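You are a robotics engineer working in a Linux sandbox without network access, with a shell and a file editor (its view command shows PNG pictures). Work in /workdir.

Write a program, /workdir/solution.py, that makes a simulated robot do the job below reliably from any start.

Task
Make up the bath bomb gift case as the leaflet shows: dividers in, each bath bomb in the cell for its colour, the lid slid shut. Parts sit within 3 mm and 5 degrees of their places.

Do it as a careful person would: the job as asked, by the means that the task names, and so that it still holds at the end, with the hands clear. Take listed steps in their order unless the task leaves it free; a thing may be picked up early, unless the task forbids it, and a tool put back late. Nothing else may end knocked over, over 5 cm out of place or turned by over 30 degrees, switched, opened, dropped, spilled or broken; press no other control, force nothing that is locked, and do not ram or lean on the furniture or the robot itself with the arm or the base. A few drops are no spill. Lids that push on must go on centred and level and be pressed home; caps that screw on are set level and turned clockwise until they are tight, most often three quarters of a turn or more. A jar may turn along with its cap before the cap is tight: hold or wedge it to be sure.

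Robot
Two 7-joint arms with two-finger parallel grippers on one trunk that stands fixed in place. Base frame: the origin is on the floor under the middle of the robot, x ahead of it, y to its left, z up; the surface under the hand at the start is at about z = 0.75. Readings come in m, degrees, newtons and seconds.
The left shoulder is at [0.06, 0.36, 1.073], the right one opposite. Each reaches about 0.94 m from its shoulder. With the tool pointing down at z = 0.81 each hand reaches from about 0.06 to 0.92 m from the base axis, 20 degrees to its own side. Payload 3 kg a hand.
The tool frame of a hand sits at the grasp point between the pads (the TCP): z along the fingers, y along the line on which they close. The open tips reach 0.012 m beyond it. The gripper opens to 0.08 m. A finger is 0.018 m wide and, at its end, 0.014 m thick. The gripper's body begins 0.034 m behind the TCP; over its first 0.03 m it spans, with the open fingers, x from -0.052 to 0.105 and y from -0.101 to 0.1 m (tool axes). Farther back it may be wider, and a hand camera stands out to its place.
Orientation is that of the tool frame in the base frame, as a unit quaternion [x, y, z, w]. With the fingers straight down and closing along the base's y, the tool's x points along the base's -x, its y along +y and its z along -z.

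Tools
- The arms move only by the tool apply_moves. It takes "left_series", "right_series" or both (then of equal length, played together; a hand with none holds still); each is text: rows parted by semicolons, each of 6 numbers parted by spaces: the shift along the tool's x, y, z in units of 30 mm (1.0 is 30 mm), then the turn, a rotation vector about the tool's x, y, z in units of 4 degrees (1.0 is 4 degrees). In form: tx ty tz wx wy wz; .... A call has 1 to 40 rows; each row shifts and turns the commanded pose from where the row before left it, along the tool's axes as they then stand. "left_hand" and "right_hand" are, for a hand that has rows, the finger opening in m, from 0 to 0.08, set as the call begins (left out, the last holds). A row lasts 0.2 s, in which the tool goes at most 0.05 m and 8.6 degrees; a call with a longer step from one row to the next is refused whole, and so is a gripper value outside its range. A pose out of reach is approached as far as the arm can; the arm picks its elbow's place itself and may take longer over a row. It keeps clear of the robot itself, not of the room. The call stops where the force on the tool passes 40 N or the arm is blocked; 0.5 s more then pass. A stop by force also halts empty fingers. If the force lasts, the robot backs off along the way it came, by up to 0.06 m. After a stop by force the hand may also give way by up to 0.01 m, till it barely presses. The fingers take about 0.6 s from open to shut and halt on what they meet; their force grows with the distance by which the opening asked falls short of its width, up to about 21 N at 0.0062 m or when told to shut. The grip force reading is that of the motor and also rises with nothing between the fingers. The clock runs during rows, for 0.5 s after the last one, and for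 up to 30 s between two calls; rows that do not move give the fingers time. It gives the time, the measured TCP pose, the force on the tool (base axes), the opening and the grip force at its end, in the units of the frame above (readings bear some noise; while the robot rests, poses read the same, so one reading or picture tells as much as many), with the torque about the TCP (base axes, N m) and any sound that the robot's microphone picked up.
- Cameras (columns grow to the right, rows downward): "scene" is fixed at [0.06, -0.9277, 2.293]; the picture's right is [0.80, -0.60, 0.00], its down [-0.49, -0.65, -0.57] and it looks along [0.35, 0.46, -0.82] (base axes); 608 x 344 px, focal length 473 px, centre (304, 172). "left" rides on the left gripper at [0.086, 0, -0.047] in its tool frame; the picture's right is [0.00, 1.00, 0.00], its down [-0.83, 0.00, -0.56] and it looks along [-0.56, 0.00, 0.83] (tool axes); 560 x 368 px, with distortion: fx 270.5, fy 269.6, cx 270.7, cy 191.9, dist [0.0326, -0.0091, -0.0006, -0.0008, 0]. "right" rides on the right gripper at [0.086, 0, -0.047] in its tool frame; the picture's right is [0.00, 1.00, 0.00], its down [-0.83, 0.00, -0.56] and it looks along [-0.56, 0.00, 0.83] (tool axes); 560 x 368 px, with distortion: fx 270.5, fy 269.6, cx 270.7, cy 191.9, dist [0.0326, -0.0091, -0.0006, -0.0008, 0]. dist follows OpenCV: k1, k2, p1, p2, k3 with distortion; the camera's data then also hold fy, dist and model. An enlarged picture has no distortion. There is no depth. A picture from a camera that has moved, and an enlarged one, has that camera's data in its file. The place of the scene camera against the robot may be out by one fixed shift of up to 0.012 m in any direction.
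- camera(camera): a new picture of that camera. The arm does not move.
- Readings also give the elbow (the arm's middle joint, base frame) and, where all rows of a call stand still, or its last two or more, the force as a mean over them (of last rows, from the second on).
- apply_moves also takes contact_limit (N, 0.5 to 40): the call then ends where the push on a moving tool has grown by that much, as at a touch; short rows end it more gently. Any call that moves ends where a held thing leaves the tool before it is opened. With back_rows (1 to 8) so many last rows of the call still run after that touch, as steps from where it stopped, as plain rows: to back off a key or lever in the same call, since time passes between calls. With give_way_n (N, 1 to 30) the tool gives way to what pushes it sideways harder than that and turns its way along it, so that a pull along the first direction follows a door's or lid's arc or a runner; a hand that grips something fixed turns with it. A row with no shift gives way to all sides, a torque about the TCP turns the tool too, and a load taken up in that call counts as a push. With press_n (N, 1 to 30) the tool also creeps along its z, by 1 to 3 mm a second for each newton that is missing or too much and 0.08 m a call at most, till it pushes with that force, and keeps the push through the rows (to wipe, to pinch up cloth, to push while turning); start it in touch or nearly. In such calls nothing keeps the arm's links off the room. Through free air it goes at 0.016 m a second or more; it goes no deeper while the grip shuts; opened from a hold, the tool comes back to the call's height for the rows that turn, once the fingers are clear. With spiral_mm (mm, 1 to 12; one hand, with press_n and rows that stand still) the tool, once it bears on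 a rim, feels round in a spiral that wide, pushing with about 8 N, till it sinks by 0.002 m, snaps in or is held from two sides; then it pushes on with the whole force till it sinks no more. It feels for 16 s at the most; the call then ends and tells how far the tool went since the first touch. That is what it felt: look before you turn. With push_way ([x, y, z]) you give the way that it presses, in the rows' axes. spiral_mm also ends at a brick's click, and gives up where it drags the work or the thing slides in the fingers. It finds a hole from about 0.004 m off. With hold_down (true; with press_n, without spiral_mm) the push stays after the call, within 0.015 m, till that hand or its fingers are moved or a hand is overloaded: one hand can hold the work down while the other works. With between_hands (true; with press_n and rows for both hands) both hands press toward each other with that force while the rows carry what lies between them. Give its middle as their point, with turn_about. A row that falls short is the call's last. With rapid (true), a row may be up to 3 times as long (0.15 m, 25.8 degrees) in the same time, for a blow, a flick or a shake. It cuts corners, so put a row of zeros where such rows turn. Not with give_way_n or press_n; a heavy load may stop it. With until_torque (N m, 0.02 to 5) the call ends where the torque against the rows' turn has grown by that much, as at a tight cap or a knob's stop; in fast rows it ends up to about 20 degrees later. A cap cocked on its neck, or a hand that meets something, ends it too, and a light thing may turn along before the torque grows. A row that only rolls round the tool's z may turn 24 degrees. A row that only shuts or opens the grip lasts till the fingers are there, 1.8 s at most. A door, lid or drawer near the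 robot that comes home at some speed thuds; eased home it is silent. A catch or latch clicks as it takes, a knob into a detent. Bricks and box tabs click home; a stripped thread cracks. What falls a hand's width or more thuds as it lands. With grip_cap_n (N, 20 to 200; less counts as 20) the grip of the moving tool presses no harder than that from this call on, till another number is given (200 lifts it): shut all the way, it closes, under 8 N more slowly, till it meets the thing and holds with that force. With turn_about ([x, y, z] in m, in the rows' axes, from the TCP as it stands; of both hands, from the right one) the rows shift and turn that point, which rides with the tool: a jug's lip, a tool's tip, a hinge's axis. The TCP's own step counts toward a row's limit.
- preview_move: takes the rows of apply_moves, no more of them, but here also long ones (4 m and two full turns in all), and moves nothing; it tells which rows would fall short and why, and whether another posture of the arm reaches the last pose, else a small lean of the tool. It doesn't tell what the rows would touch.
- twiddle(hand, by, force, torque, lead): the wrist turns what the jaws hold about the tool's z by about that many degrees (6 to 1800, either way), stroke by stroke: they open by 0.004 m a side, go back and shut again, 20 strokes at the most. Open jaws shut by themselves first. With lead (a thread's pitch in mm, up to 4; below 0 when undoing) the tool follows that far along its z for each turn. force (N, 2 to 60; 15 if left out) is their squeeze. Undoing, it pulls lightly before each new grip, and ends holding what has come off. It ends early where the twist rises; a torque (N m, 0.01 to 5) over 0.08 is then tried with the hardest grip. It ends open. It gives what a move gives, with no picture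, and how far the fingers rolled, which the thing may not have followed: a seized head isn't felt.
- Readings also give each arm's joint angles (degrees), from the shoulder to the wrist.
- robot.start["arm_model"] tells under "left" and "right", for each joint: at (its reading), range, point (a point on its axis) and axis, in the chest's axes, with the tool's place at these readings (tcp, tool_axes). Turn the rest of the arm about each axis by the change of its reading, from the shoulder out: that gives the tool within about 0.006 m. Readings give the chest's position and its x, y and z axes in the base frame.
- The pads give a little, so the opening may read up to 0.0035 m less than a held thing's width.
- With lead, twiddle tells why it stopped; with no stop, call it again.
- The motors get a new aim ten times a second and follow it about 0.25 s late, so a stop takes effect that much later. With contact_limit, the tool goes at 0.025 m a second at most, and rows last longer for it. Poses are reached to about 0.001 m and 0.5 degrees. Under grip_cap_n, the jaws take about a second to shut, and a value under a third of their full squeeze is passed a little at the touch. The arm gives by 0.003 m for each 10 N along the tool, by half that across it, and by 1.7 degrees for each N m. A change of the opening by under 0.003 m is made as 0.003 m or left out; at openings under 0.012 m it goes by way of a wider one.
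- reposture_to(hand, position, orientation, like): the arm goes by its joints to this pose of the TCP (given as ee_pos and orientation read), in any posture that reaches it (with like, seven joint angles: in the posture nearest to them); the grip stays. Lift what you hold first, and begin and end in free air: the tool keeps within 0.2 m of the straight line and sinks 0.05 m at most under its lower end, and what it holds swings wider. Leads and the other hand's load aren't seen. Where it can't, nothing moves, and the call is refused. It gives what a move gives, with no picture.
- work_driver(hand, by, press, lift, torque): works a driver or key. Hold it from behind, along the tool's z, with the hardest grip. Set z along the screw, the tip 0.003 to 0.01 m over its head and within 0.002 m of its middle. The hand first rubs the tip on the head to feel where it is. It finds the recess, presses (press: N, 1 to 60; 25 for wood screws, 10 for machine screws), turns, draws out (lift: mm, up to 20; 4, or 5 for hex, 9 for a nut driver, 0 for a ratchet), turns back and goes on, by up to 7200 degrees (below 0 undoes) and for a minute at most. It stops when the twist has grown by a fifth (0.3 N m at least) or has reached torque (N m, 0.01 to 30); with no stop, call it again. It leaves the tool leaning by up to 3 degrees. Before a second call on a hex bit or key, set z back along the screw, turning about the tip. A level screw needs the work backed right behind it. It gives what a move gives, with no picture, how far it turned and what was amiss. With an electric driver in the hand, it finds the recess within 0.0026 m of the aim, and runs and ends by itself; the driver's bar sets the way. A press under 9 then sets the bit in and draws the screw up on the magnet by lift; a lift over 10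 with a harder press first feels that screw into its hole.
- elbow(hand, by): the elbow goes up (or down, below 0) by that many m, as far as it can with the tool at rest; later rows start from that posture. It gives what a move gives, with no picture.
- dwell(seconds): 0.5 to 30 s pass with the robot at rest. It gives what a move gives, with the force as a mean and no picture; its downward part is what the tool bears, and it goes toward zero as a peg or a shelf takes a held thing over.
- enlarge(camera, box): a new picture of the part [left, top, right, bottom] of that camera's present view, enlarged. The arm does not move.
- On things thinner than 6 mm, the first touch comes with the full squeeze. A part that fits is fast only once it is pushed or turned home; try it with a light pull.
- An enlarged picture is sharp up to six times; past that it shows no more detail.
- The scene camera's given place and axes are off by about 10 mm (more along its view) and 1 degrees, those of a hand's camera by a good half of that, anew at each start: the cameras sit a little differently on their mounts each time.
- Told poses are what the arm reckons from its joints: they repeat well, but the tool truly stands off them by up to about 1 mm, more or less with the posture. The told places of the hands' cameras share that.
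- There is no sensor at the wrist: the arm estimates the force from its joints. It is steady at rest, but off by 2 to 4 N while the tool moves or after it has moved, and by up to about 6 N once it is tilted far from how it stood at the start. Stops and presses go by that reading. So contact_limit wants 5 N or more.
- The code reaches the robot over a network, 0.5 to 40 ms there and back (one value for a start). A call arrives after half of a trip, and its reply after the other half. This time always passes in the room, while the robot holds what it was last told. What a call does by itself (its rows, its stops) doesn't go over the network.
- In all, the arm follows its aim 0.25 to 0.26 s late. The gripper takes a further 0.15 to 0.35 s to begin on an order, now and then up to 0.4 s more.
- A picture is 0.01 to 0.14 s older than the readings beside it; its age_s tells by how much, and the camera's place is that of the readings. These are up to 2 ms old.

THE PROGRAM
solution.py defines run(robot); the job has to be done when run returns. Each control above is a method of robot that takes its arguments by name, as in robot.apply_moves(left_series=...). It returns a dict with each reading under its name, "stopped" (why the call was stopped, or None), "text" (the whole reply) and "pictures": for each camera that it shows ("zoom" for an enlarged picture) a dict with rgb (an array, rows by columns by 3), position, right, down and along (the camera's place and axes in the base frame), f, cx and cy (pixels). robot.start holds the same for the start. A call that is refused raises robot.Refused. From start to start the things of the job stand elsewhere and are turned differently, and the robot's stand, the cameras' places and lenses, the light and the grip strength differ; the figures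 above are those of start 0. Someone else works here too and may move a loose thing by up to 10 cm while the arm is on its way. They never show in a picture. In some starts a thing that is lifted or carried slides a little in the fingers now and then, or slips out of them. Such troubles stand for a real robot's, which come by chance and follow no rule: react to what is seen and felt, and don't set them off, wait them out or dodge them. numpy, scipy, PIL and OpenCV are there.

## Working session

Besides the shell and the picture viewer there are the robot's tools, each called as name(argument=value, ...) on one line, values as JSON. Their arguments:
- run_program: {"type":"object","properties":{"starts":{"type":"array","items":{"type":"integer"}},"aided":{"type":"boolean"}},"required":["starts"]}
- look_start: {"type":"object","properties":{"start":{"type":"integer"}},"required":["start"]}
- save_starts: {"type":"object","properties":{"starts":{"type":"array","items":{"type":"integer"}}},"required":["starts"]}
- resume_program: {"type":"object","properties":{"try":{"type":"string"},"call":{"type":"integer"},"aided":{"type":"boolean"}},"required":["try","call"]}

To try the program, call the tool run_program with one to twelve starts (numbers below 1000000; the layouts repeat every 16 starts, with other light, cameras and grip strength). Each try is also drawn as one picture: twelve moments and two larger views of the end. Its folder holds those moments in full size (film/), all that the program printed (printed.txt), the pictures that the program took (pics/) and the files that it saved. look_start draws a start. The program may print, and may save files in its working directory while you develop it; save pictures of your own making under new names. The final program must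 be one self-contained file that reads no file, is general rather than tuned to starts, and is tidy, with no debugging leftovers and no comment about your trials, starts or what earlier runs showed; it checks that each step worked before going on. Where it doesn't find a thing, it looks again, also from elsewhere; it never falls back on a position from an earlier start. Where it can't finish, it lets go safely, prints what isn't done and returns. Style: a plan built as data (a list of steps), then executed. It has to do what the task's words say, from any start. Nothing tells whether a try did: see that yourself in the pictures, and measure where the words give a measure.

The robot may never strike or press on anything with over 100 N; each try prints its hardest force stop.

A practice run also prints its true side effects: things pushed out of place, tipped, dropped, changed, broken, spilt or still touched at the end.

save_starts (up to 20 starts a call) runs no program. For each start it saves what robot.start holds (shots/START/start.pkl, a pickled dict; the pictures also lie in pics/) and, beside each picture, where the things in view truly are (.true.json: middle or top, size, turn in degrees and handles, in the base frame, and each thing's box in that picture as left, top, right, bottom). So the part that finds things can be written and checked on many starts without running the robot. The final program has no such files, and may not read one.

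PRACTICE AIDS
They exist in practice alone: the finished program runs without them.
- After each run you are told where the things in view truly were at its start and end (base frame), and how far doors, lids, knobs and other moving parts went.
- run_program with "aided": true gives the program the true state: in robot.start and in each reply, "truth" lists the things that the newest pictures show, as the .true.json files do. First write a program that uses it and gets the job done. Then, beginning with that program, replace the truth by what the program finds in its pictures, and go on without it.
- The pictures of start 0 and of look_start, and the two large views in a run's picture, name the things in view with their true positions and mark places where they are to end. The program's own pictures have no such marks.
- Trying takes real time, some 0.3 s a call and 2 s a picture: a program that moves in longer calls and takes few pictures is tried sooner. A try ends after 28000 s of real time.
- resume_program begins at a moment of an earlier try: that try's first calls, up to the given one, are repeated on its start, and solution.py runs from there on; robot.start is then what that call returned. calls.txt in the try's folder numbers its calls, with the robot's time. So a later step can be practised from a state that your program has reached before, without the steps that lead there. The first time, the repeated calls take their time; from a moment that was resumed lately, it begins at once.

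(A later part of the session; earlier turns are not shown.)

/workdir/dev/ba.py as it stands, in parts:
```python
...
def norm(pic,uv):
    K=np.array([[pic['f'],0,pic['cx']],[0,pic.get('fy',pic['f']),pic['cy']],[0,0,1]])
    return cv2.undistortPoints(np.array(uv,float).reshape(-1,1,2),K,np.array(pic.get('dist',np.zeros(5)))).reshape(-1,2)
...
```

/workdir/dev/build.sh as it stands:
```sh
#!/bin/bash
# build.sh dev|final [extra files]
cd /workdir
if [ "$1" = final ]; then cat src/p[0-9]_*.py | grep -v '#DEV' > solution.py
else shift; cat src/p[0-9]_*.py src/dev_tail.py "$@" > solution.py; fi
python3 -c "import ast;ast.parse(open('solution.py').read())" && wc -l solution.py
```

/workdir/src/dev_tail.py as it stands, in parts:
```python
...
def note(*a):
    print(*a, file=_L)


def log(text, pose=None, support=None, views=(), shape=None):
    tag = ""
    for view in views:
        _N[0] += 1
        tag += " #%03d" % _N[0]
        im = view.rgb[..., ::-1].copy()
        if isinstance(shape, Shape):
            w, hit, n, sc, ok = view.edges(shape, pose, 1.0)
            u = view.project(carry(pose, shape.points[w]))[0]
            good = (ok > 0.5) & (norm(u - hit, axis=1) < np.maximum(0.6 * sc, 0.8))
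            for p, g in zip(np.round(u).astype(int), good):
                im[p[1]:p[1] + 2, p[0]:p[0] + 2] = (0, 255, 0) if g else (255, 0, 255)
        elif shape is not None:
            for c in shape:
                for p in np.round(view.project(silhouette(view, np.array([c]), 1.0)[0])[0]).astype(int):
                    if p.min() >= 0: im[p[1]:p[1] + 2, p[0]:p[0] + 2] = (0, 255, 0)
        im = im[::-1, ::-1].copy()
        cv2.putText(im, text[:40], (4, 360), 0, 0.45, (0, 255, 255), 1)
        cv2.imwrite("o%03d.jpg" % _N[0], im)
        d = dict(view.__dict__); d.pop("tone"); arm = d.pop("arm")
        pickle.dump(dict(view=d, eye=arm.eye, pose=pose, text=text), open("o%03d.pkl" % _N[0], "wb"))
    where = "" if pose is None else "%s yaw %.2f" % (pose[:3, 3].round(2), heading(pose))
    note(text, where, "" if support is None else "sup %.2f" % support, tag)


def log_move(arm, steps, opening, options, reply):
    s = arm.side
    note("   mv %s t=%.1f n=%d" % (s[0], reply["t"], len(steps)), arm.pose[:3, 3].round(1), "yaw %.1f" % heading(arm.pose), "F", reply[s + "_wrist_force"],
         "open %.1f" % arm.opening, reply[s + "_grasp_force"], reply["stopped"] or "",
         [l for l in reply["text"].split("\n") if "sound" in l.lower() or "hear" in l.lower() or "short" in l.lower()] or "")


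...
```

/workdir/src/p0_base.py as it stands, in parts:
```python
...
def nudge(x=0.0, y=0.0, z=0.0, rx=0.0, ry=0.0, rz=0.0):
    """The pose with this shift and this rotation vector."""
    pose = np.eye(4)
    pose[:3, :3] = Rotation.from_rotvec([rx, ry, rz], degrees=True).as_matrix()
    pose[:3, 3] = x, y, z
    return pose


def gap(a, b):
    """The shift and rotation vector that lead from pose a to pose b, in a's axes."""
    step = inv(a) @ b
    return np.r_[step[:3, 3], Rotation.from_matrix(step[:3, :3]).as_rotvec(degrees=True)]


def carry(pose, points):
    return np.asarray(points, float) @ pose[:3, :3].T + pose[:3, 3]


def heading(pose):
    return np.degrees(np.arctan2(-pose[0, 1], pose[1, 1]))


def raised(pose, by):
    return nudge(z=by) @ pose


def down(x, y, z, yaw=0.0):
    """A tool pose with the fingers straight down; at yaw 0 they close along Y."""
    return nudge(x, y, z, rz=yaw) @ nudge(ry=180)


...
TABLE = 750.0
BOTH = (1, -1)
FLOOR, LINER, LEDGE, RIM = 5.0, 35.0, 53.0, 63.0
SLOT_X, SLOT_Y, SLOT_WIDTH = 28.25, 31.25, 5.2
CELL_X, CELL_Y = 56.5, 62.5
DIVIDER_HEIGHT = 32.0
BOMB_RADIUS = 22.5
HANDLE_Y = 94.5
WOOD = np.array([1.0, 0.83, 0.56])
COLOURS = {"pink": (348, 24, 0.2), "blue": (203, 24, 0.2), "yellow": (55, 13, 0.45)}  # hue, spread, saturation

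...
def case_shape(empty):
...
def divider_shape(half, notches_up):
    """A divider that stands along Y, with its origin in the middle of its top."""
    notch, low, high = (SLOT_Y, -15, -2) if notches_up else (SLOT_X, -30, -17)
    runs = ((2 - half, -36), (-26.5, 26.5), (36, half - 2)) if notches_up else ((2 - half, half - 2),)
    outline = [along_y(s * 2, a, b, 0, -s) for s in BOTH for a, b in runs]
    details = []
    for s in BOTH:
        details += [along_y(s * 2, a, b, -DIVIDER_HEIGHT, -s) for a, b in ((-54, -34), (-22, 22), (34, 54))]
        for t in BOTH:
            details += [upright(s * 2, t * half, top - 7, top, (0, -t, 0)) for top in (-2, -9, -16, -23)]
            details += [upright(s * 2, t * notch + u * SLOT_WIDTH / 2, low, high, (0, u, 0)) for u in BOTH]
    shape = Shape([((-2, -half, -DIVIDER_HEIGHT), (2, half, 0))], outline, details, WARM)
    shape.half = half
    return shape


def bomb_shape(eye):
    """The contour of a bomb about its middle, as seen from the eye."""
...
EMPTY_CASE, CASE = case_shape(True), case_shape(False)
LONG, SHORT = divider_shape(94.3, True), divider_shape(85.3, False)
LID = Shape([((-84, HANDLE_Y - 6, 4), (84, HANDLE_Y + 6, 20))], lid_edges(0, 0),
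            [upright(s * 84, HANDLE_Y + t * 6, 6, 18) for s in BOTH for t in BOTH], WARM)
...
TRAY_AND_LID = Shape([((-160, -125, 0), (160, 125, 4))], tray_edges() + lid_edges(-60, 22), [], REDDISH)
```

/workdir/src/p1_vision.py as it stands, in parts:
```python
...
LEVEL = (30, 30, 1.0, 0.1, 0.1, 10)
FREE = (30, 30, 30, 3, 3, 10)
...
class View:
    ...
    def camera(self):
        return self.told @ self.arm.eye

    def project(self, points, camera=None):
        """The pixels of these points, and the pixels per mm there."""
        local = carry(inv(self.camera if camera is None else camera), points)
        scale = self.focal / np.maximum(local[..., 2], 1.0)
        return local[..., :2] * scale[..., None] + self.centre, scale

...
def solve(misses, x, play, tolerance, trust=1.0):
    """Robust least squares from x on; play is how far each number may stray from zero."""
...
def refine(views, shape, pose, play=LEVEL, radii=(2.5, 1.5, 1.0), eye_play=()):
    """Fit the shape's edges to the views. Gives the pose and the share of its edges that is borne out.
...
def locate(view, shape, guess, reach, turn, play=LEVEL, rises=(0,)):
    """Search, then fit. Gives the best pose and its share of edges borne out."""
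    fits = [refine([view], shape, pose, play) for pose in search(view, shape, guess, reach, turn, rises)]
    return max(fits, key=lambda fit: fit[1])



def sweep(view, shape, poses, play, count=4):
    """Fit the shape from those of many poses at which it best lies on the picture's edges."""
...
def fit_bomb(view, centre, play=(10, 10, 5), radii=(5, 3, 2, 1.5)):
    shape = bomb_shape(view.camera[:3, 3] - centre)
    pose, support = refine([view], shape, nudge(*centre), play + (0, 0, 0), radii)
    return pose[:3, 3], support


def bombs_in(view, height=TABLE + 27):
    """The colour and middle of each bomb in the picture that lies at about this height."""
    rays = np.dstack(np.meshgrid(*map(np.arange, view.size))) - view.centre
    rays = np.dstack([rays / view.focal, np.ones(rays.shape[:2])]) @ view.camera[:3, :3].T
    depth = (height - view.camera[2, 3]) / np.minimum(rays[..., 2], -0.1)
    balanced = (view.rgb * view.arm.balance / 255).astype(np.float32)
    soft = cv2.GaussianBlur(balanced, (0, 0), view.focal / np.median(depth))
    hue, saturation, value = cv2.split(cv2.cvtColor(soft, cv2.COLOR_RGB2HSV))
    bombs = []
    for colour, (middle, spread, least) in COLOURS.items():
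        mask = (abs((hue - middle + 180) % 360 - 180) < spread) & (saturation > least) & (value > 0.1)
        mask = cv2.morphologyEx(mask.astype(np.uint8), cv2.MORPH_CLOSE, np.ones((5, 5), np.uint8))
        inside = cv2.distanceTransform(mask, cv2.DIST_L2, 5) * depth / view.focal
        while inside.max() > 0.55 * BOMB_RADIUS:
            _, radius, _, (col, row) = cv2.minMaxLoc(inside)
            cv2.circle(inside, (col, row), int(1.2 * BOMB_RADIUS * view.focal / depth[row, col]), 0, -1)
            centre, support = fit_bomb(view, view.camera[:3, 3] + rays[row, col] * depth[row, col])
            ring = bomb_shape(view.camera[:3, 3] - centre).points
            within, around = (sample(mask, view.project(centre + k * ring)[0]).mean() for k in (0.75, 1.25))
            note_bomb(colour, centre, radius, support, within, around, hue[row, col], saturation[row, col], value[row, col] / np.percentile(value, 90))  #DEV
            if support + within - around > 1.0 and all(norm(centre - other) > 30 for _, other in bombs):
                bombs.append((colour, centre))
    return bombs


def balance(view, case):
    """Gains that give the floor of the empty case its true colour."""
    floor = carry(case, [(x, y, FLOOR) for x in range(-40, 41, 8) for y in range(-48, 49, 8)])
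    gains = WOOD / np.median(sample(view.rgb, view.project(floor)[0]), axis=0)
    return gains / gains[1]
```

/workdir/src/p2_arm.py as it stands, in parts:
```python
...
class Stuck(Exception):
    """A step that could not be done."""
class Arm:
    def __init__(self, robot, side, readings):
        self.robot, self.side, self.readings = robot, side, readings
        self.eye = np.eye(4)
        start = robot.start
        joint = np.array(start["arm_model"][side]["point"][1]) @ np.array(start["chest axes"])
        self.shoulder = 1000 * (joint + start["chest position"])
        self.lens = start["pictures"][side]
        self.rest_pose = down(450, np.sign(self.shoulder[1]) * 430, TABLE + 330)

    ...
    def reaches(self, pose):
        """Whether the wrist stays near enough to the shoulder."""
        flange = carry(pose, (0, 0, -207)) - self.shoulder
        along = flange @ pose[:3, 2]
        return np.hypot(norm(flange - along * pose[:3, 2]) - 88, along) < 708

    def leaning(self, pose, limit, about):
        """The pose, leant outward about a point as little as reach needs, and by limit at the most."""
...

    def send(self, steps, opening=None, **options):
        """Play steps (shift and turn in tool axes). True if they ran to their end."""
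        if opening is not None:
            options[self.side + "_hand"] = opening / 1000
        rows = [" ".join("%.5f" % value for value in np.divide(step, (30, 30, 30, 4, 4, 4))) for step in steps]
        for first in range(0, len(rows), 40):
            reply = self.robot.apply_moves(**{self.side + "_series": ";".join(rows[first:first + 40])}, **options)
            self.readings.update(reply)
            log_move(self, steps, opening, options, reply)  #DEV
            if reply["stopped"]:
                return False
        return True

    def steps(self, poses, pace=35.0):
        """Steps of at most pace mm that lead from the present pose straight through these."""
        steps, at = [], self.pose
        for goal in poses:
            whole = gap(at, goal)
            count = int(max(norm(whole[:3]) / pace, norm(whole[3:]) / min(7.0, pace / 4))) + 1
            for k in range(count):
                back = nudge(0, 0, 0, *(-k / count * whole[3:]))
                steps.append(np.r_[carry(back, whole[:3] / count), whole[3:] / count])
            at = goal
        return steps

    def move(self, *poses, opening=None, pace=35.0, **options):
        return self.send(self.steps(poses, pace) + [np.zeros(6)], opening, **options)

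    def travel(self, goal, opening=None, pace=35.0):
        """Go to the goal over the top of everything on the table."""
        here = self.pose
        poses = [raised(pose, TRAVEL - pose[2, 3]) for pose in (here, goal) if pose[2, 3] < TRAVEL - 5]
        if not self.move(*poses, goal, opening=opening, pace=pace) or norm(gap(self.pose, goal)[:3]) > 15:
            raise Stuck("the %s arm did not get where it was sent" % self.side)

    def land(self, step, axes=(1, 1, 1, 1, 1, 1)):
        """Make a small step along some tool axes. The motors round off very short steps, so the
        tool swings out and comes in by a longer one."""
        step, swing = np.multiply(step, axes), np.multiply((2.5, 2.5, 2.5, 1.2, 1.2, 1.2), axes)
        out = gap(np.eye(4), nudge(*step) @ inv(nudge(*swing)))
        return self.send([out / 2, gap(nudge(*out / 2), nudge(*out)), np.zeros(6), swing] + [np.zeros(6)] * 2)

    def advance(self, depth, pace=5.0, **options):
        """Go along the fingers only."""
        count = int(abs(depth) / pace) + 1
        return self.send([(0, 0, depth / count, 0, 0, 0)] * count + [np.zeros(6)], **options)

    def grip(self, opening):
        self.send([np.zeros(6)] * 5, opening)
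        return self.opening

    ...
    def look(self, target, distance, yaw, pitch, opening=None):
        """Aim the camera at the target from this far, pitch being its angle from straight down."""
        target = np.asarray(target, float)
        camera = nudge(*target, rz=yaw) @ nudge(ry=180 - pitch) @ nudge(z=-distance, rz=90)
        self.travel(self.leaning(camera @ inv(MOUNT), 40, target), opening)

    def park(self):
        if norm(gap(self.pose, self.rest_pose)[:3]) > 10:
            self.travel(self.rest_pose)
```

```bash
cd /workdir; python3 - <<'E'
p='src/p0_base.py'; s=open(p).read()
s=s.replace('"pink": (348, 24, 0.2), "blue": (203, 24, 0.2), "yellow": (55, 13, 0.45)','"pink": (349, 17, 0.18), "blue": (201, 13, 0.18), "yellow": (56, 14, 0.42)')
open(p,'w').write(s)
p='src/p1_vision.py'; s=open(p).read()
s=s.replace("around > 1.0 and","around > 1.1 and")
s='\n'.join(l for l in s.split('\n') if 'note_bomb' not in l)
s=s.replace("            _, radius, _, (col, row) = cv2.minMaxLoc(inside)","            col, row = cv2.minMaxLoc(inside)[3]")
open(p,'w').write(s)

p='src/p2_arm.py'; s=open(p).read()
s=s.replace('''        self.eye = np.eye(4)
        start''','''        self.eye, self.balance = np.eye(4), np.ones(3)
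        self.aim = self.pose
        start''')
a=s.index('    def send('); b=s.index('    def steps(')
s=s[:a]+'''    def send(self, steps, opening=None, **options):
        """Play steps (shift and turn in tool axes). True if they ran to their end.

        Steps count from the commanded pose, about which the tool scatters a little; aim keeps track of it.
        """
        if opening is not None:
            options[self.side + "_hand"] = opening / 1000
        for first in range(0, len(steps), 40):
            part = np.array(steps[first:first + 40], float)
            rows = ";".join(" ".join("%.5f" % value for value in step / (30, 30, 30, 4, 4, 4)) for step in part)
            reply = self.robot.apply_moves(**{self.side + "_series": rows}, **options)
            self.readings.update(reply)
            for step in part:
                self.aim = self.aim @ nudge(*step)
            miss = gap(self.aim, self.pose)
            log_move(self, steps, opening, options, reply, miss)  #DEV
            astray = reply["stopped"] or norm(miss[:3]) > 2 or norm(miss[3:]) > 1.2
            self.aim = self.aim @ nudge(*miss * (1 if astray else 0.2))
            if reply["stopped"]:
                return False
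        return True

'''+s[b:]
s=s.replace("steps, at = [], self.pose","steps, at = [], self.aim")
a=s.index('    def land('); b=s.index('    def advance(')
s=s[:a]+'''    def align(self, goal, tolerance, tries=8):
        """Bring the tool to a pose close by, to within a tolerance along and about each of its axes.

        The motors round off very short steps, so the tool swings out and comes in by a longer one.
        """
        for _ in range(tries):
            axes = abs(gap(self.view().tool, goal)) > tolerance
            note("      align", gap(self.view().tool, goal).round(2))  #DEV
            if not axes.any():
                return
            swing = axes * (2.5, 2.5, -2.5, 1.2, 1.2, 1.2) * np.where(np.arange(6) == 2, -1, 1)
            out = gap(np.eye(4), nudge(*axes * gap(self.aim, goal)) @ inv(nudge(*swing)))
            self.send([out / 2, gap(nudge(*out / 2), nudge(*out)), np.zeros(6), swing] + [np.zeros(6)] * 2)

'''.replace("axes * (2.5, 2.5, -2.5, 1.2, 1.2, 1.2) * np.where(np.arange(6) == 2, -1, 1)","axes * (2.5, 2.5, 2.5, 1.2, 1.2, 1.2)").replace('''            axes = abs(gap(self.view().tool, goal)) > tolerance
            note("      align", gap(self.view().tool, goal).round(2))  #DEV
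''','''            miss = gap(self.view().tool, goal)
            note("      align", miss.round(2))  #DEV
            axes = abs(miss) > tolerance
''')+s[b:]
open(p,'w').write(s)
E
cat > src/p3_job.py <<'E'


# ---------------------------------------------------------------- the job

EYE_PLAY = (12, 12, 12, 1, 1, 1)
ANY_HEIGHT = range(-15, 16, 3)
FOUND = 0.55
LOOSE = 99


def box_corners(pose, x, y, heights):
    return carry(pose, [(s * x, t * y, z) for s in BOTH for t in BOTH for z in heights])


class Job:
    def __init__(self, robot):
        readings = dict(robot.start)
        self.left, self.right = Arm(robot, "left", readings), Arm(robot, "right", readings)
        self.case = self.tray = None
        self.case_shape = EMPTY_CASE
        self.pulled = 0
        self.dividers = []
        self.bombs = []

    def use(self, side):
        """This arm, with the other one out of its way."""
        arm, other = (self.left, self.right) if side == "left" else (self.right, self.left)
        other.park()
        return arm

    # ---- the case

    def find_case(self):
        arm = self.use("left")
        for x, y in ((500, 100), (500, -50), (600, 200), (400, 100)):
            arm.travel(down(x, y, TABLE + 370), opening=80)
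            guess = nudge(x + 200, y - 100, TABLE)
            view = arm.view(box_corners(guess, 200, 280, (0, RIM)))
            pose, support = locate(view, self.case_shape, guess, 220, 25, FREE)
            log("find_case", pose, support, [view], self.case_shape)  #DEV
            if support > FOUND:
                self.case = nudge(*pose[:2, 3], TABLE, rz=heading(pose))
                return
        raise Stuck("the case was not found")

    def calibrate(self, side, looks):
        """Work out how the hand's camera sits on its mount, from views of the case from several sides."""
        arm = self.use(side)
        corners = box_corners(np.eye(4), 90, 100, (LEDGE,))
        views, seen = [], []
        for yaw, pitch, aside in looks:
            arm.look(carry(self.case, (0, 0, 45)) + carry(nudge(rz=yaw), (0, aside, 0)), 270, yaw, pitch, opening=80)
            view = arm.view(box_corners(self.case, 115, 125, (20, RIM)))
            pose, support = locate(view, self.case_shape, self.case, 40, 3, FREE, ANY_HEIGHT)
            log("cal", pose, support, [view], self.case_shape)  #DEV
            views.append(view)
            seen.append(carry(inv(view.camera) @ pose, corners))

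        def misses(x):
            placed = carry(self.case @ nudge(*x[:6]), corners)
            return np.ravel([carry(view.told @ nudge(*x[6:]), points) - placed for view, points in zip(views, seen)])

        play = (50, 50, 3, 0.05, 0.05, 10)
        x = np.zeros(12)
        for tolerance in (100, 3, 1):
            x = solve(misses, x, play + EYE_PLAY, tolerance)
        arm.eye = nudge(*x[6:])
        case, support = refine(views, self.case_shape, self.case @ nudge(*x[:6]), play, (1.5, 1, 1), EYE_PLAY)
        log("calibrated %s eye %s miss %.1f" % (side, gap(np.eye(4), arm.eye).round(2), abs(misses(x)).max()), case, support)  #DEV
        if support < FOUND:
            raise Stuck("the views of the case disagree")
        self.case = case
        arm.balance = np.median([balance(view, case) for view in views], axis=0)

    def see_case(self, arm, blockers=()):
        """Bring the case's pose up to date from where the hand is."""
        view = arm.view(box_corners(self.case, 100, 110, (20, RIM)))
        view.blockers += blockers
        pose, support = locate(view, self.case_shape, self.case, 12, 3)
        log("see_case", pose, support, [view], self.case_shape)  #DEV
        if support < FOUND:
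            raise Stuck("the case is not where it was")
        self.case = pose
        view.blockers += [(pose, self.case_shape.boxes)] + [(pose @ seat, shape.boxes) for shape, seat in self.dividers]
        return view

    def workable(self, case):
        left = [case @ down(x, y, z) for x, y in ((SLOT_X, 0), (0, -SLOT_Y)) for z in (35, 110)]
        right = [self.right.leaning(case @ down(CELL_X, y, z), lean, carry(case, (CELL_X, y, z)))
                 for y, z, lean in ((CELL_Y, 65, 8), (CELL_Y, 110, 8), (0, 50, 4))]
        return all(map(self.left.reaches, left)) and all(map(self.right.reaches, right))

    def bring_case(self):
        """Draw the case toward the robot by its end wall until both hands reach into it."""
        if self.workable(self.case) and abs(heading(self.case)) < 8:
            return
        arm = self.use("left")
        hold = down(-50, 99, LEDGE - 2)
        arm.travel(raised(self.case @ hold, 110), opening=30)
        self.see_case(arm)
        goal = nudge(*self.case[:3, 3])
        while not self.workable(nudge(x=4) @ goal):
            goal = nudge(x=-2) @ goal
        arm.move(raised(self.case @ hold, 25))
        arm.move(self.case @ hold, contact_limit=15)
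        if not 5 < arm.grip(0) < 13:
            raise Stuck("the wall of the case was missed")
        arm.move(goal @ hold, pace=8)
        arm.grip(24)
        self.case = goal
        arm.travel(raised(self.case @ hold, 110))
        self.see_case(arm)

    # ---- the tray with the dividers and the lid

    def find_tray(self):
        arm = self.use("left")
        guess = nudge(*carry(self.case, (0, 270, 0))[:2], TABLE) if self.tray is None else self.tray
        arm.look(guess[:3, 3], 400, 0, 25, opening=80)
        view = arm.view(box_corners(guess, 250, 200, (22,)))
        pose, support = locate(view, TRAY_AND_LID, guess, 130, 20, (30, 30, 0.05, 0.05, 0.05, 10))
        log("tray", pose, support, [view], TRAY_AND_LID)  #DEV
        if support < 0.4:
            raise Stuck("the tray with the dividers and the lid was not found")
        self.tray = pose

    def pull_tray(self, shape, holder):
        """Draw the tray by a divider until the hand reaches the last one and stays clear of the leaflet."""
        arm = self.use("left")
        by = 35
        while not arm.reaches(nudge(x=-by) @ self.tray @ down(140, 12, 36)):
            by += 2
        self.take_divider(shape, self.divider_in_tray(shape, holder))
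        arm.move(nudge(x=-by) @ arm.aim, pace=8)
        arm.grip(14)
        self.tray = nudge(x=-by) @ self.tray
        self.pulled += by

    def push_tray_back(self):
        if self.pulled < 42:
            return
        arm = self.use("left")
        hold = self.tray @ down(-159, 0, 23, -90)
        arm.travel(raised(hold, 30), opening=36)
        arm.move(hold, contact_limit=15)
        if not 1 < arm.grip(0) < 16:
            raise Stuck("the rim of the tray was missed")
        arm.move(nudge(x=self.pulled - 10) @ hold, pace=8)
        arm.grip(30)
        arm.advance(-40, pace=12)
        self.pulled = 0

    # ---- dividers

    def divider_in_tray(self, shape, holder):
        arm = self.left
        guess = self.tray @ nudge(holder, 0, 36)
        arm.travel(raised(guess @ nudge(-50, 15) @ shape.hold, 80), opening=14)
        view = arm.view(box_corners(guess, 15, shape.half + 12, (0, -DIVIDER_HEIGHT)))
        poses = [guess @ nudge(x, y, rz=yaw) for x in range(-5, 6) for y in range(-6, 7) for yaw in (-1, -0.5, 0, 0.5, 1)]
        pose, support = sweep(view, shape, poses, LEVEL)
        log("divider %s" % gap(guess, pose).round(1), pose, support, [view], shape)  #DEV
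        if support < FOUND:
            raise Stuck("the divider is not in its holder")
        return pose

    def divider_in_case(self, shape, seat):
        """How the divider lies at its seat, and by how much its higher end stands proud."""
        arm = self.left
        arm.look(carry(self.case @ seat, (0, 0, 0)), 220, -45, 30)
        view = self.see_case(arm)
        seat = self.case @ seat
        poses = [seat @ nudge(z=(a + b) / 2, rx=np.degrees((a - b) / 2 / shape.half))
                 for a in np.arange(0, 58, 1.5) for b in np.arange(0, 58, 1.5)]
        pose, support = sweep(view, shape, poses, (0.5, 3, 2, 1, 0.3, 0.3))
        rises = carry(inv(seat) @ pose, [(0, s * shape.half, 0) for s in BOTH])[:, 2]
        log("in case %s" % rises.round(1), pose, support, [view], shape)  #DEV
        if support < FOUND:
            raise Stuck("the divider is not seen in the case")
        return pose, rises.max()

    def take_divider(self, shape, pose):
        """Grip the divider where it stands. Gives its pose in the hand."""
        arm = self.left
        hold = pose @ shape.hold
        arm.travel(hold @ nudge(z=-24), opening=13)
        arm.align(hold @ nudge(z=-24), (1, 0.6, 1, 0.6, 0.3, 0.5))
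        arm.advance(gap(arm.pose, hold)[2], contact_limit=15)
        if not 2 < arm.grip(0) < 6:
            raise Stuck("the divider was missed")
        return inv(arm.view().tool) @ pose

    def divider_in_hand(self, shape, held):
        arm = self.left
        view = arm.view(carry(arm.pose @ held, [(s * 12, y, 0) for s in BOTH for y in (shape.half + 8, 25)]))
        pose, support = refine([view], shape, view.tool @ held, (1, 0.05, 0.05, 0.02, 0.1, 0.5), (1.5, 1, 0.5))
        log("held %s" % gap(inv(shape.hold), inv(view.tool) @ pose).round(2), pose, support, [view], shape)  #DEV
        return inv(view.tool) @ pose

    def insert_divider(self, shape, held, seat):
        arm = self.left
        over_rim, over_liner = RIM - FLOOR + 6, LINER - FLOOR + 5
        for height in (120, over_rim):
            arm.travel(raised(self.case @ seat @ inv(held), height), pace=25)
            self.see_case(arm, [(arm.pose @ held, shape.boxes * (2, 1.02, 1))])
        if arm.opening < 2:
            raise Stuck("the divider slipped out of the fingers")
        goal = self.case @ seat @ inv(held)
        arm.align(raised(goal, over_rim), (0.3, 0.6, 1, 0.3, 0.25, 0.3))
        arm.advance(gap(arm.pose, raised(goal, over_liner))[2], contact_limit=12)
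        arm.align(raised(goal, over_liner), (LOOSE, 0.17, LOOSE, LOOSE, LOOSE, 0.08))
        arm.advance(gap(arm.pose, goal)[2], pace=3, contact_limit=12)
        note("inserted", gap(arm.pose, goal).round(2))  #DEV
        arm.grip(12)
        arm.advance(-40, pace=12)

    def fit_divider(self, shape, holder, x, y, yaw):
        arm = self.use("left")
        seat = nudge(x, y, FLOOR + DIVIDER_HEIGHT, rz=yaw)
        pose = self.divider_in_tray(shape, holder)
        for attempt in range(4):
            held = self.take_divider(shape, pose)
            arm.advance(-65 if attempt else -45, pace=10)
            self.insert_divider(shape, self.divider_in_hand(shape, held), seat)
            pose, proud = self.divider_in_case(shape, seat)
            if proud < 1.8:
                self.dividers.append((shape, seat))
                self.case_shape = CASE
                return
        raise Stuck("the divider does not go down into its slots")

    # ---- bombs

    def outside_case(self, centre):
        return (abs(carry(inv(self.case), centre)[:2]) > (94, 103)).any()

    def find_bombs(self, colour):
        arm = self.right
        for x, y in ((20, -310), (-80, -250), (100, -450), (-100, -450), (-150, -50)):
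            arm.look((self.case[0, 3] + x, self.case[1, 3] + y, TABLE), 420, 0, 25, opening=80)
            view = arm.view()
            self.bombs = [bomb for bomb in bombs_in(view) if self.outside_case(bomb[1]) and bomb[1][0] < 1000]
            log("bombs %s" % [(c[0], p.round().tolist()) for c, p in self.bombs], None, None, [view], [p for _, p in self.bombs])  #DEV
            if any(kind == colour for kind, _ in self.bombs):
                return
        raise Stuck("no %s bomb was found" % colour)

    def bomb_hold(self, centre):
        """The grip on a bomb that is turned least while the fingers stay clear of its neighbours."""
        arm = self.right
        others = np.array([other for _, other in self.bombs if norm(other - centre) > 30] + [np.zeros(3)])
        fingers = [(x, s * y, z) for s in BOTH for x in (-10, 0, 10) for y, z in ((29, 12), (43, 12), (43, -6), (53, -20))]
        choices = []
        for yaw in range(-90, 91, 5):
            hold = arm.leaning(down(*centre[:2], max(centre[2] + 6, TABLE + 31.5), yaw), 20, centre)
            points = carry(hold, fingers)
            room = min(norm(points[:, None, :2] - others[:, :2], axis=2).min() - BOMB_RADIUS,
                       (abs(carry(inv(self.case), points)[:, :2]) - (94, 103)).max(1).min())
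            choices.append((min(room, 4) - 0.02 * abs(yaw), yaw, hold))
        return max(choices, key=lambda choice: choice[:2])[2]

    def take_bomb(self, colour):
        """Grip the nearest bomb of this colour. Gives its middle in the hand."""
        arm = self.right
        if not any(kind == colour for kind, _ in self.bombs):
            self.find_bombs(colour)
        centre = min((centre for kind, centre in self.bombs if kind == colour), key=lambda centre: centre[0])
        arm.travel(self.bomb_hold(centre) @ nudge(z=-75), opening=58)
        view = arm.view(box_corners(nudge(*centre), 45, 45, (0,)))
        near = [seen for kind, seen in bombs_in(view) if kind == colour and norm(seen - centre) < 25]
        self.bombs = [bomb for bomb in self.bombs if bomb[1] is not centre]
        if not near:
            raise Stuck("the %s bomb is not where it was" % colour)
        view = arm.view(box_corners(nudge(*near[0]), 26, 26, (0,)))
        centre, support = fit_bomb(view, near[0], radii=(2, 1.5, 1))
        log("bomb", nudge(*centre), support, [view], [centre])  #DEV
        hold = self.bomb_hold(centre)
        arm.move(hold @ nudge(z=-35))
        if not arm.advance(gap(arm.pose, hold)[2], contact_limit=15) or not 40 < arm.grip(0) < 48:
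            raise Stuck("the %s bomb was missed" % colour)
        return carry(inv(arm.pose), centre)

    def place_bomb(self, colour, row, column):
        arm = self.use("right")
        held = self.take_bomb(colour)
        cell = (row * CELL_X, column * CELL_Y)
        tips = {0: LINER + 4.5, 1: LEDGE + 2, -1: RIM + 2}[column]

        def over_cell(height):
            pose = self.case @ down(*cell, height + 12) @ nudge(-held[0], -held[1])
            return arm.leaning(pose, 12, carry(pose, held))

        arm.travel(over_cell(100), pace=25)
        self.see_case(arm, [(arm.pose @ nudge(*held), np.array([[[-23] * 3, [23] * 3]]))])
        view = arm.view(box_corners(arm.pose @ nudge(*held), 26, 26, (0,)))  #DEV
        c, s = fit_bomb(view, carry(arm.pose, held), (3, 3, 3))  #DEV
        log("in hand %s %s" % (held.round(1), carry(inv(arm.pose), c).round(1)), nudge(*c), s, [view], [c])  #DEV
        if arm.opening < 38:
            raise Stuck("the %s bomb slipped out of the fingers" % colour)
        arm.move(over_cell(tips + 12), pace=15)
        arm.move(over_cell(tips), contact_limit=12)
        arm.grip(52)
        arm.move(over_cell(100), pace=20)
        view = self.see_case(arm)
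        rest = carry(self.case, (*cell, FLOOR + BOMB_RADIUS))
        centre, support = fit_bomb(view, rest, (10, 10, 0.1))
        log("in cell %s" % carry(inv(self.case), centre + self.case[:3, 3] - rest).round(1), nudge(*centre), support, [view], [centre])  #DEV

    # ---- the lid

    def take_lid(self):
        arm = self.use("left")
        guess = self.tray @ nudge(-60, 0, 22)
        arm.look(guess[:3, 3], 260, 0, 25, opening=80)
        view = arm.view(box_corners(guess, 110, 120, (0, 20)))
        pose, support = locate(view, LID, guess, 20, 4)
        log("lid", pose, support, [view], LID)  #DEV
        if support < FOUND:
            raise Stuck("the lid is not on its tray")
        hold = pose @ down(0, HANDLE_Y, 18)
        arm.travel(raised(hold, 25), opening=28)
        arm.move(hold, contact_limit=12)
        if not 8 < arm.grip(0) < 15:
            raise Stuck("the handle of the lid was missed")
        return inv(arm.pose) @ pose

    def see_lid(self, held):
        """The lid's pose in the left hand, as the right camera sees it before the case's open end."""
        view = self.see_case(self.right)
        guess = self.left.pose @ held
        view = self.right.view(box_corners(guess, 95, 105, (-10, 10)))
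        about = nudge(0, HANDLE_Y, 12)
        poses = [guess @ about @ nudge(x, 0, z, rx=sag) @ inv(about)
                 for x in range(-3, 4) for z in range(-4, 3) for sag in np.arange(-1, 8, 0.4)]
        pose, support = sweep(view, LID, poses, (3, 3, 3, 2, 1, 1))
        log("lid held %s" % gap(guess, pose).round(2), pose, support, [view], LID)  #DEV
        note("   in case frame", gap(self.case, pose).round(2))  #DEV
        return inv(self.left.pose) @ pose

    def shut_lid(self):
        held = self.take_lid()
        arm = self.left

        def slid(out, rise=0.0, dip=0.0):
            front = nudge(0, out - 99, LEDGE + rise, rx=dip)
            return self.case @ front @ nudge(y=100) @ inv(held)

        arm.advance(-60, pace=8)
        arm.move(slid(196, 30), pace=15)
        self.right.look(carry(self.case, (0, 110, LEDGE)), 280, 45, 30, opening=80)
        held = self.see_lid(held)
        arm.move(slid(196, 13), pace=8)
        held = self.see_lid(held)
        arm.align(slid(196, 13), (0.5, 0.7, 1, 0.3, 0.3, 0.15))
        arm.advance(13.7, pace=3, contact_limit=12)
        self.see_lid(held)  #DEV
        for out in (170, 100, 0):
            arm.move(slid(out), contact_limit=15)
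            self.see_lid(held) if out > 150 else self.right.park()  #DEV
        arm.grip(24)
        arm.advance(-50, pace=12)
        arm.look(carry(self.case, (0, 0, LEDGE)), 260, 0, 25, opening=80)
        view = self.see_case(arm)
        pose, support = locate(view, LID, self.case @ nudge(0, 1, LEDGE), 20, 1)
        log("lid shut %s" % gap(self.case, pose).round(2), pose, support, [view], LID)  #DEV
E
python3 - <<'E'
p='/workdir/src/p0_base.py'; s=open(p).read()
s=s.replace("    shape.half = half\n","    shape.half = half\n    shape.hold = down(0, half - 73, -4, -90)  # off the middle, so that the camera sees the near end\n")
open(p,'w').write(s)
p='/workdir/src/dev_tail.py'; s=open(p).read()
s=s.replace("view.project(silhouette(view, np.array([c]), 1.0)[0])[0]","view.project(c + bomb_shape(view.camera[:3, 3] - c).points)[0]")
a=s.index("def log_move"); 
s=s[:a]+'''def log_move(arm, steps, opening, options, reply, miss):
    s = arm.side
    note("   mv %s t=%.1f n=%d" % (s[0], reply["t"], len(steps)), arm.pose[:3, 3].round(1), "yaw %.1f" % heading(arm.pose), "F", reply[s + "_wrist_force"],
         "open %.1f" % arm.opening, reply[s + "_grasp_force"], "miss %.1f %.1f" % (norm(miss[:3]), norm(miss[3:])), ("STOP " + reply["stopped"][:90]) if reply["stopped"] else "",
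         [l[:150] for l in reply["text"].split("\\n") if "sound" in l.lower() or "hear" in l.lower() or "short" in l.lower()] or "")


_enl = Arm.view
_seen = {}


def _view(self, points=None):
    class Spy:
        def enlarge(_, **k):
            _.r = robot.enlarge(**k)
            return _.r
    robot, self.robot = self.robot, Spy()
    v = _enl(self, points)
    r, self.robot = self.robot.r, robot
    v.truth = r.get("truth")
    for arm in _ARMS:
        if arm.readings[arm.side + "_grasp_force"] > 10:
            for t in v.truth or ():
                c = carry(inv(arm.pose), np.array(t["centre"]) * 1e3)
                if norm(c) < (110 if "lid" in t["name"] else 45) and "tray" not in t["name"] and "case" not in t["name"]:
                    txt = (t["name"], c.round(0).tolist(), t["tilt"])
                    if txt != _seen.get("last"): note("      TRUTH in hand", *txt)
                    _seen["last"] = txt
    return v


Arm.view = _view
_ARMS = []


def finish(job):
    r = job.left.robot.camera(camera="scene")
    if r.get("truth"):
        T = r["truth"]
        c = [t for t in T if "case" in t["name"]][0]
        C = nudge(c["centre"][0] * 1e3, c["centre"][1] * 1e3, TABLE, rz=c["yaw"] + 90)
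        for t in T:
            note("END", t["name"], carry(inv(C), np.array(t["centre"]) * 1e3).round(1), t["yaw"], t["tilt"])
    note("end")
'''
open(p,'w').write(s)
E
cat > src/p4_plan.py <<'E'


PLAN = [
    ("find the case", Job.find_case, ()),
    ("calibrate the left camera", Job.calibrate, ("left", ((25, 48, 0), (0, 35, 90), (-30, 15, 0), (-75, 35, -70)))),
    ("bring the case within reach", Job.bring_case, ()),
    ("calibrate the right camera", Job.calibrate, ("right", ((-15, 48, 0), (0, 35, -90), (30, 15, 0), (65, 35, 60)))),
    ("find the tray", Job.find_tray, ()),
    ("pull the tray", Job.pull_tray, (LONG, 56)),
    ("far long divider", Job.fit_divider, (LONG, 56, SLOT_X, 0, 0)),
    ("near long divider", Job.fit_divider, (LONG, 84, -SLOT_X, 0, 0)),
    ("right short divider", Job.fit_divider, (SHORT, 112, 0, -SLOT_Y, 90)),
    ("left short divider", Job.fit_divider, (SHORT, 140, 0, SLOT_Y, 90)),
    ("pink bomb, far middle", Job.place_bomb, ("pink", 1, 0)),
    ("pink bomb, near left", Job.place_bomb, ("pink", -1, 1)),
    ("pink bomb, middle right", Job.place_bomb, ("pink", 0, -1)),
    ("blue bomb, centre", Job.place_bomb, ("blue", 0, 0)),
    ("blue bomb, far left", Job.place_bomb, ("blue", 1, 1)),
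    ("blue bomb, near right", Job.place_bomb, ("blue", -1, -1)),
    ("yellow bomb, middle left", Job.place_bomb, ("yellow", 0, 1)),
    ("yellow bomb, near middle", Job.place_bomb, ("yellow", -1, 0)),
    ("yellow bomb, far right", Job.place_bomb, ("yellow", 1, -1)),
    ("slide the lid shut", Job.shut_lid, ()),
    ("push the tray back", Job.push_tray_back, ()),
]


def run(robot):
    job = Job(robot)
    _ARMS.extend((job.left, job.right))  #DEV
    for name, step, arguments in PLAN:
        note("=====", name)  #DEV
        try:
            step(job, *arguments)
        except Stuck as why:
            print("not done:", name, why)
            note("STUCK", why)  #DEV
            break
    job.left.park()
    job.right.park()
    finish(job)  #DEV
E
dev/build.sh dev
```

```text
1012 solution.py
```

run_program(starts=[20], aided=true)

```text
start 20: the program ran to its end; ended at 322 s after 284 calls; force stops 0; side effects: gift short1 is still touched; picture: runs/014_start20/film.png
truly, at the start (base frame, m): wooden gift case middle [0.727, 0.113, 0.781], turned -105.0 degrees; long divider middle [0.776, 0.397, 0.77], turned -91.0 degrees; short divider middle [0.832, 0.396, 0.77], turned -91.0 degrees; long divider middle [0.748, 0.398, 0.77], turned -91.0 degrees; short divider middle [0.804, 0.396, 0.77], turned -91.0 degrees; pink bath bomb middle [0.591, -0.081, 0.78], turned -87.0 degrees; pink bath bomb middle [0.595, -0.147, 0.78], turned -87.0 degrees; yellow bath bomb middle [0.599, -0.212, 0.78], turned -87.0 degrees; blue bath bomb middle [0.657, -0.077, 0.78], turned -87.0 degrees; yellow bath bomb middle [0.629, -0.312, 0.772], turned 105.0 degrees; pink bath bomb middle [0.665, -0.208, 0.78], turned -87.0 degrees; blue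 bath bomb middle [0.723, -0.073, 0.78], turned -87.0 degrees; blue bath bomb middle [0.727, -0.139, 0.78], turned -87.0 degrees; yellow bath bomb middle [0.748, -0.31, 0.772], turned -159.0 degrees; sliding lid middle [0.632, 0.403, 0.782], turned -91.0 degrees; white kit tray middle [0.661, -0.143, 0.759], turned -87.0 degrees
truly, at the end (base frame, m): wooden gift case middle [0.658, 0.085, 0.781], turned -86.0 degrees; long divider middle [0.63, 0.083, 0.771], turned -87.0 degrees; short divider middle [0.798, 0.396, 0.77], turned -91.0 degrees; long divider middle [0.686, 0.087, 0.771], turned -86.0 degrees; short divider middle [0.466, 0.43, 1.067], turned 0.0 degrees; pink bath bomb middle [0.591, -0.081, 0.78], turned -87.0 degrees; pink bath bomb middle [0.595, -0.147, 0.78], turned -87.0 degrees; yellow bath bomb middle [0.599, -0.212, 0.78], turned -87.0 degrees; blue bath bomb middle [0.657, -0.077, 0.78], turned -87.0 degrees; yellow bath bomb middle [0.629, -0.312, 0.772], turned 105.0 degrees; pink bath bomb middle [0.665, -0.208, 0.78], turned -87.0 degrees; blue bath bomb middle [0.723, -0.073, 0.78], turned -87.0 degrees; blue bath bomb middle [0.727, -0.139, 0.78], turned -87.0 degrees; yellow bath bomb middle [0.748, -0.31, 0.772], turned -159.0 degrees; sliding lid middle [0.598, 0.403, 0.782], turned -91.0 degrees; grey kit tray middle [0.658, 0.399, 0.761], turned -91.0 degrees
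not done: right short divider the case is not where it was
```

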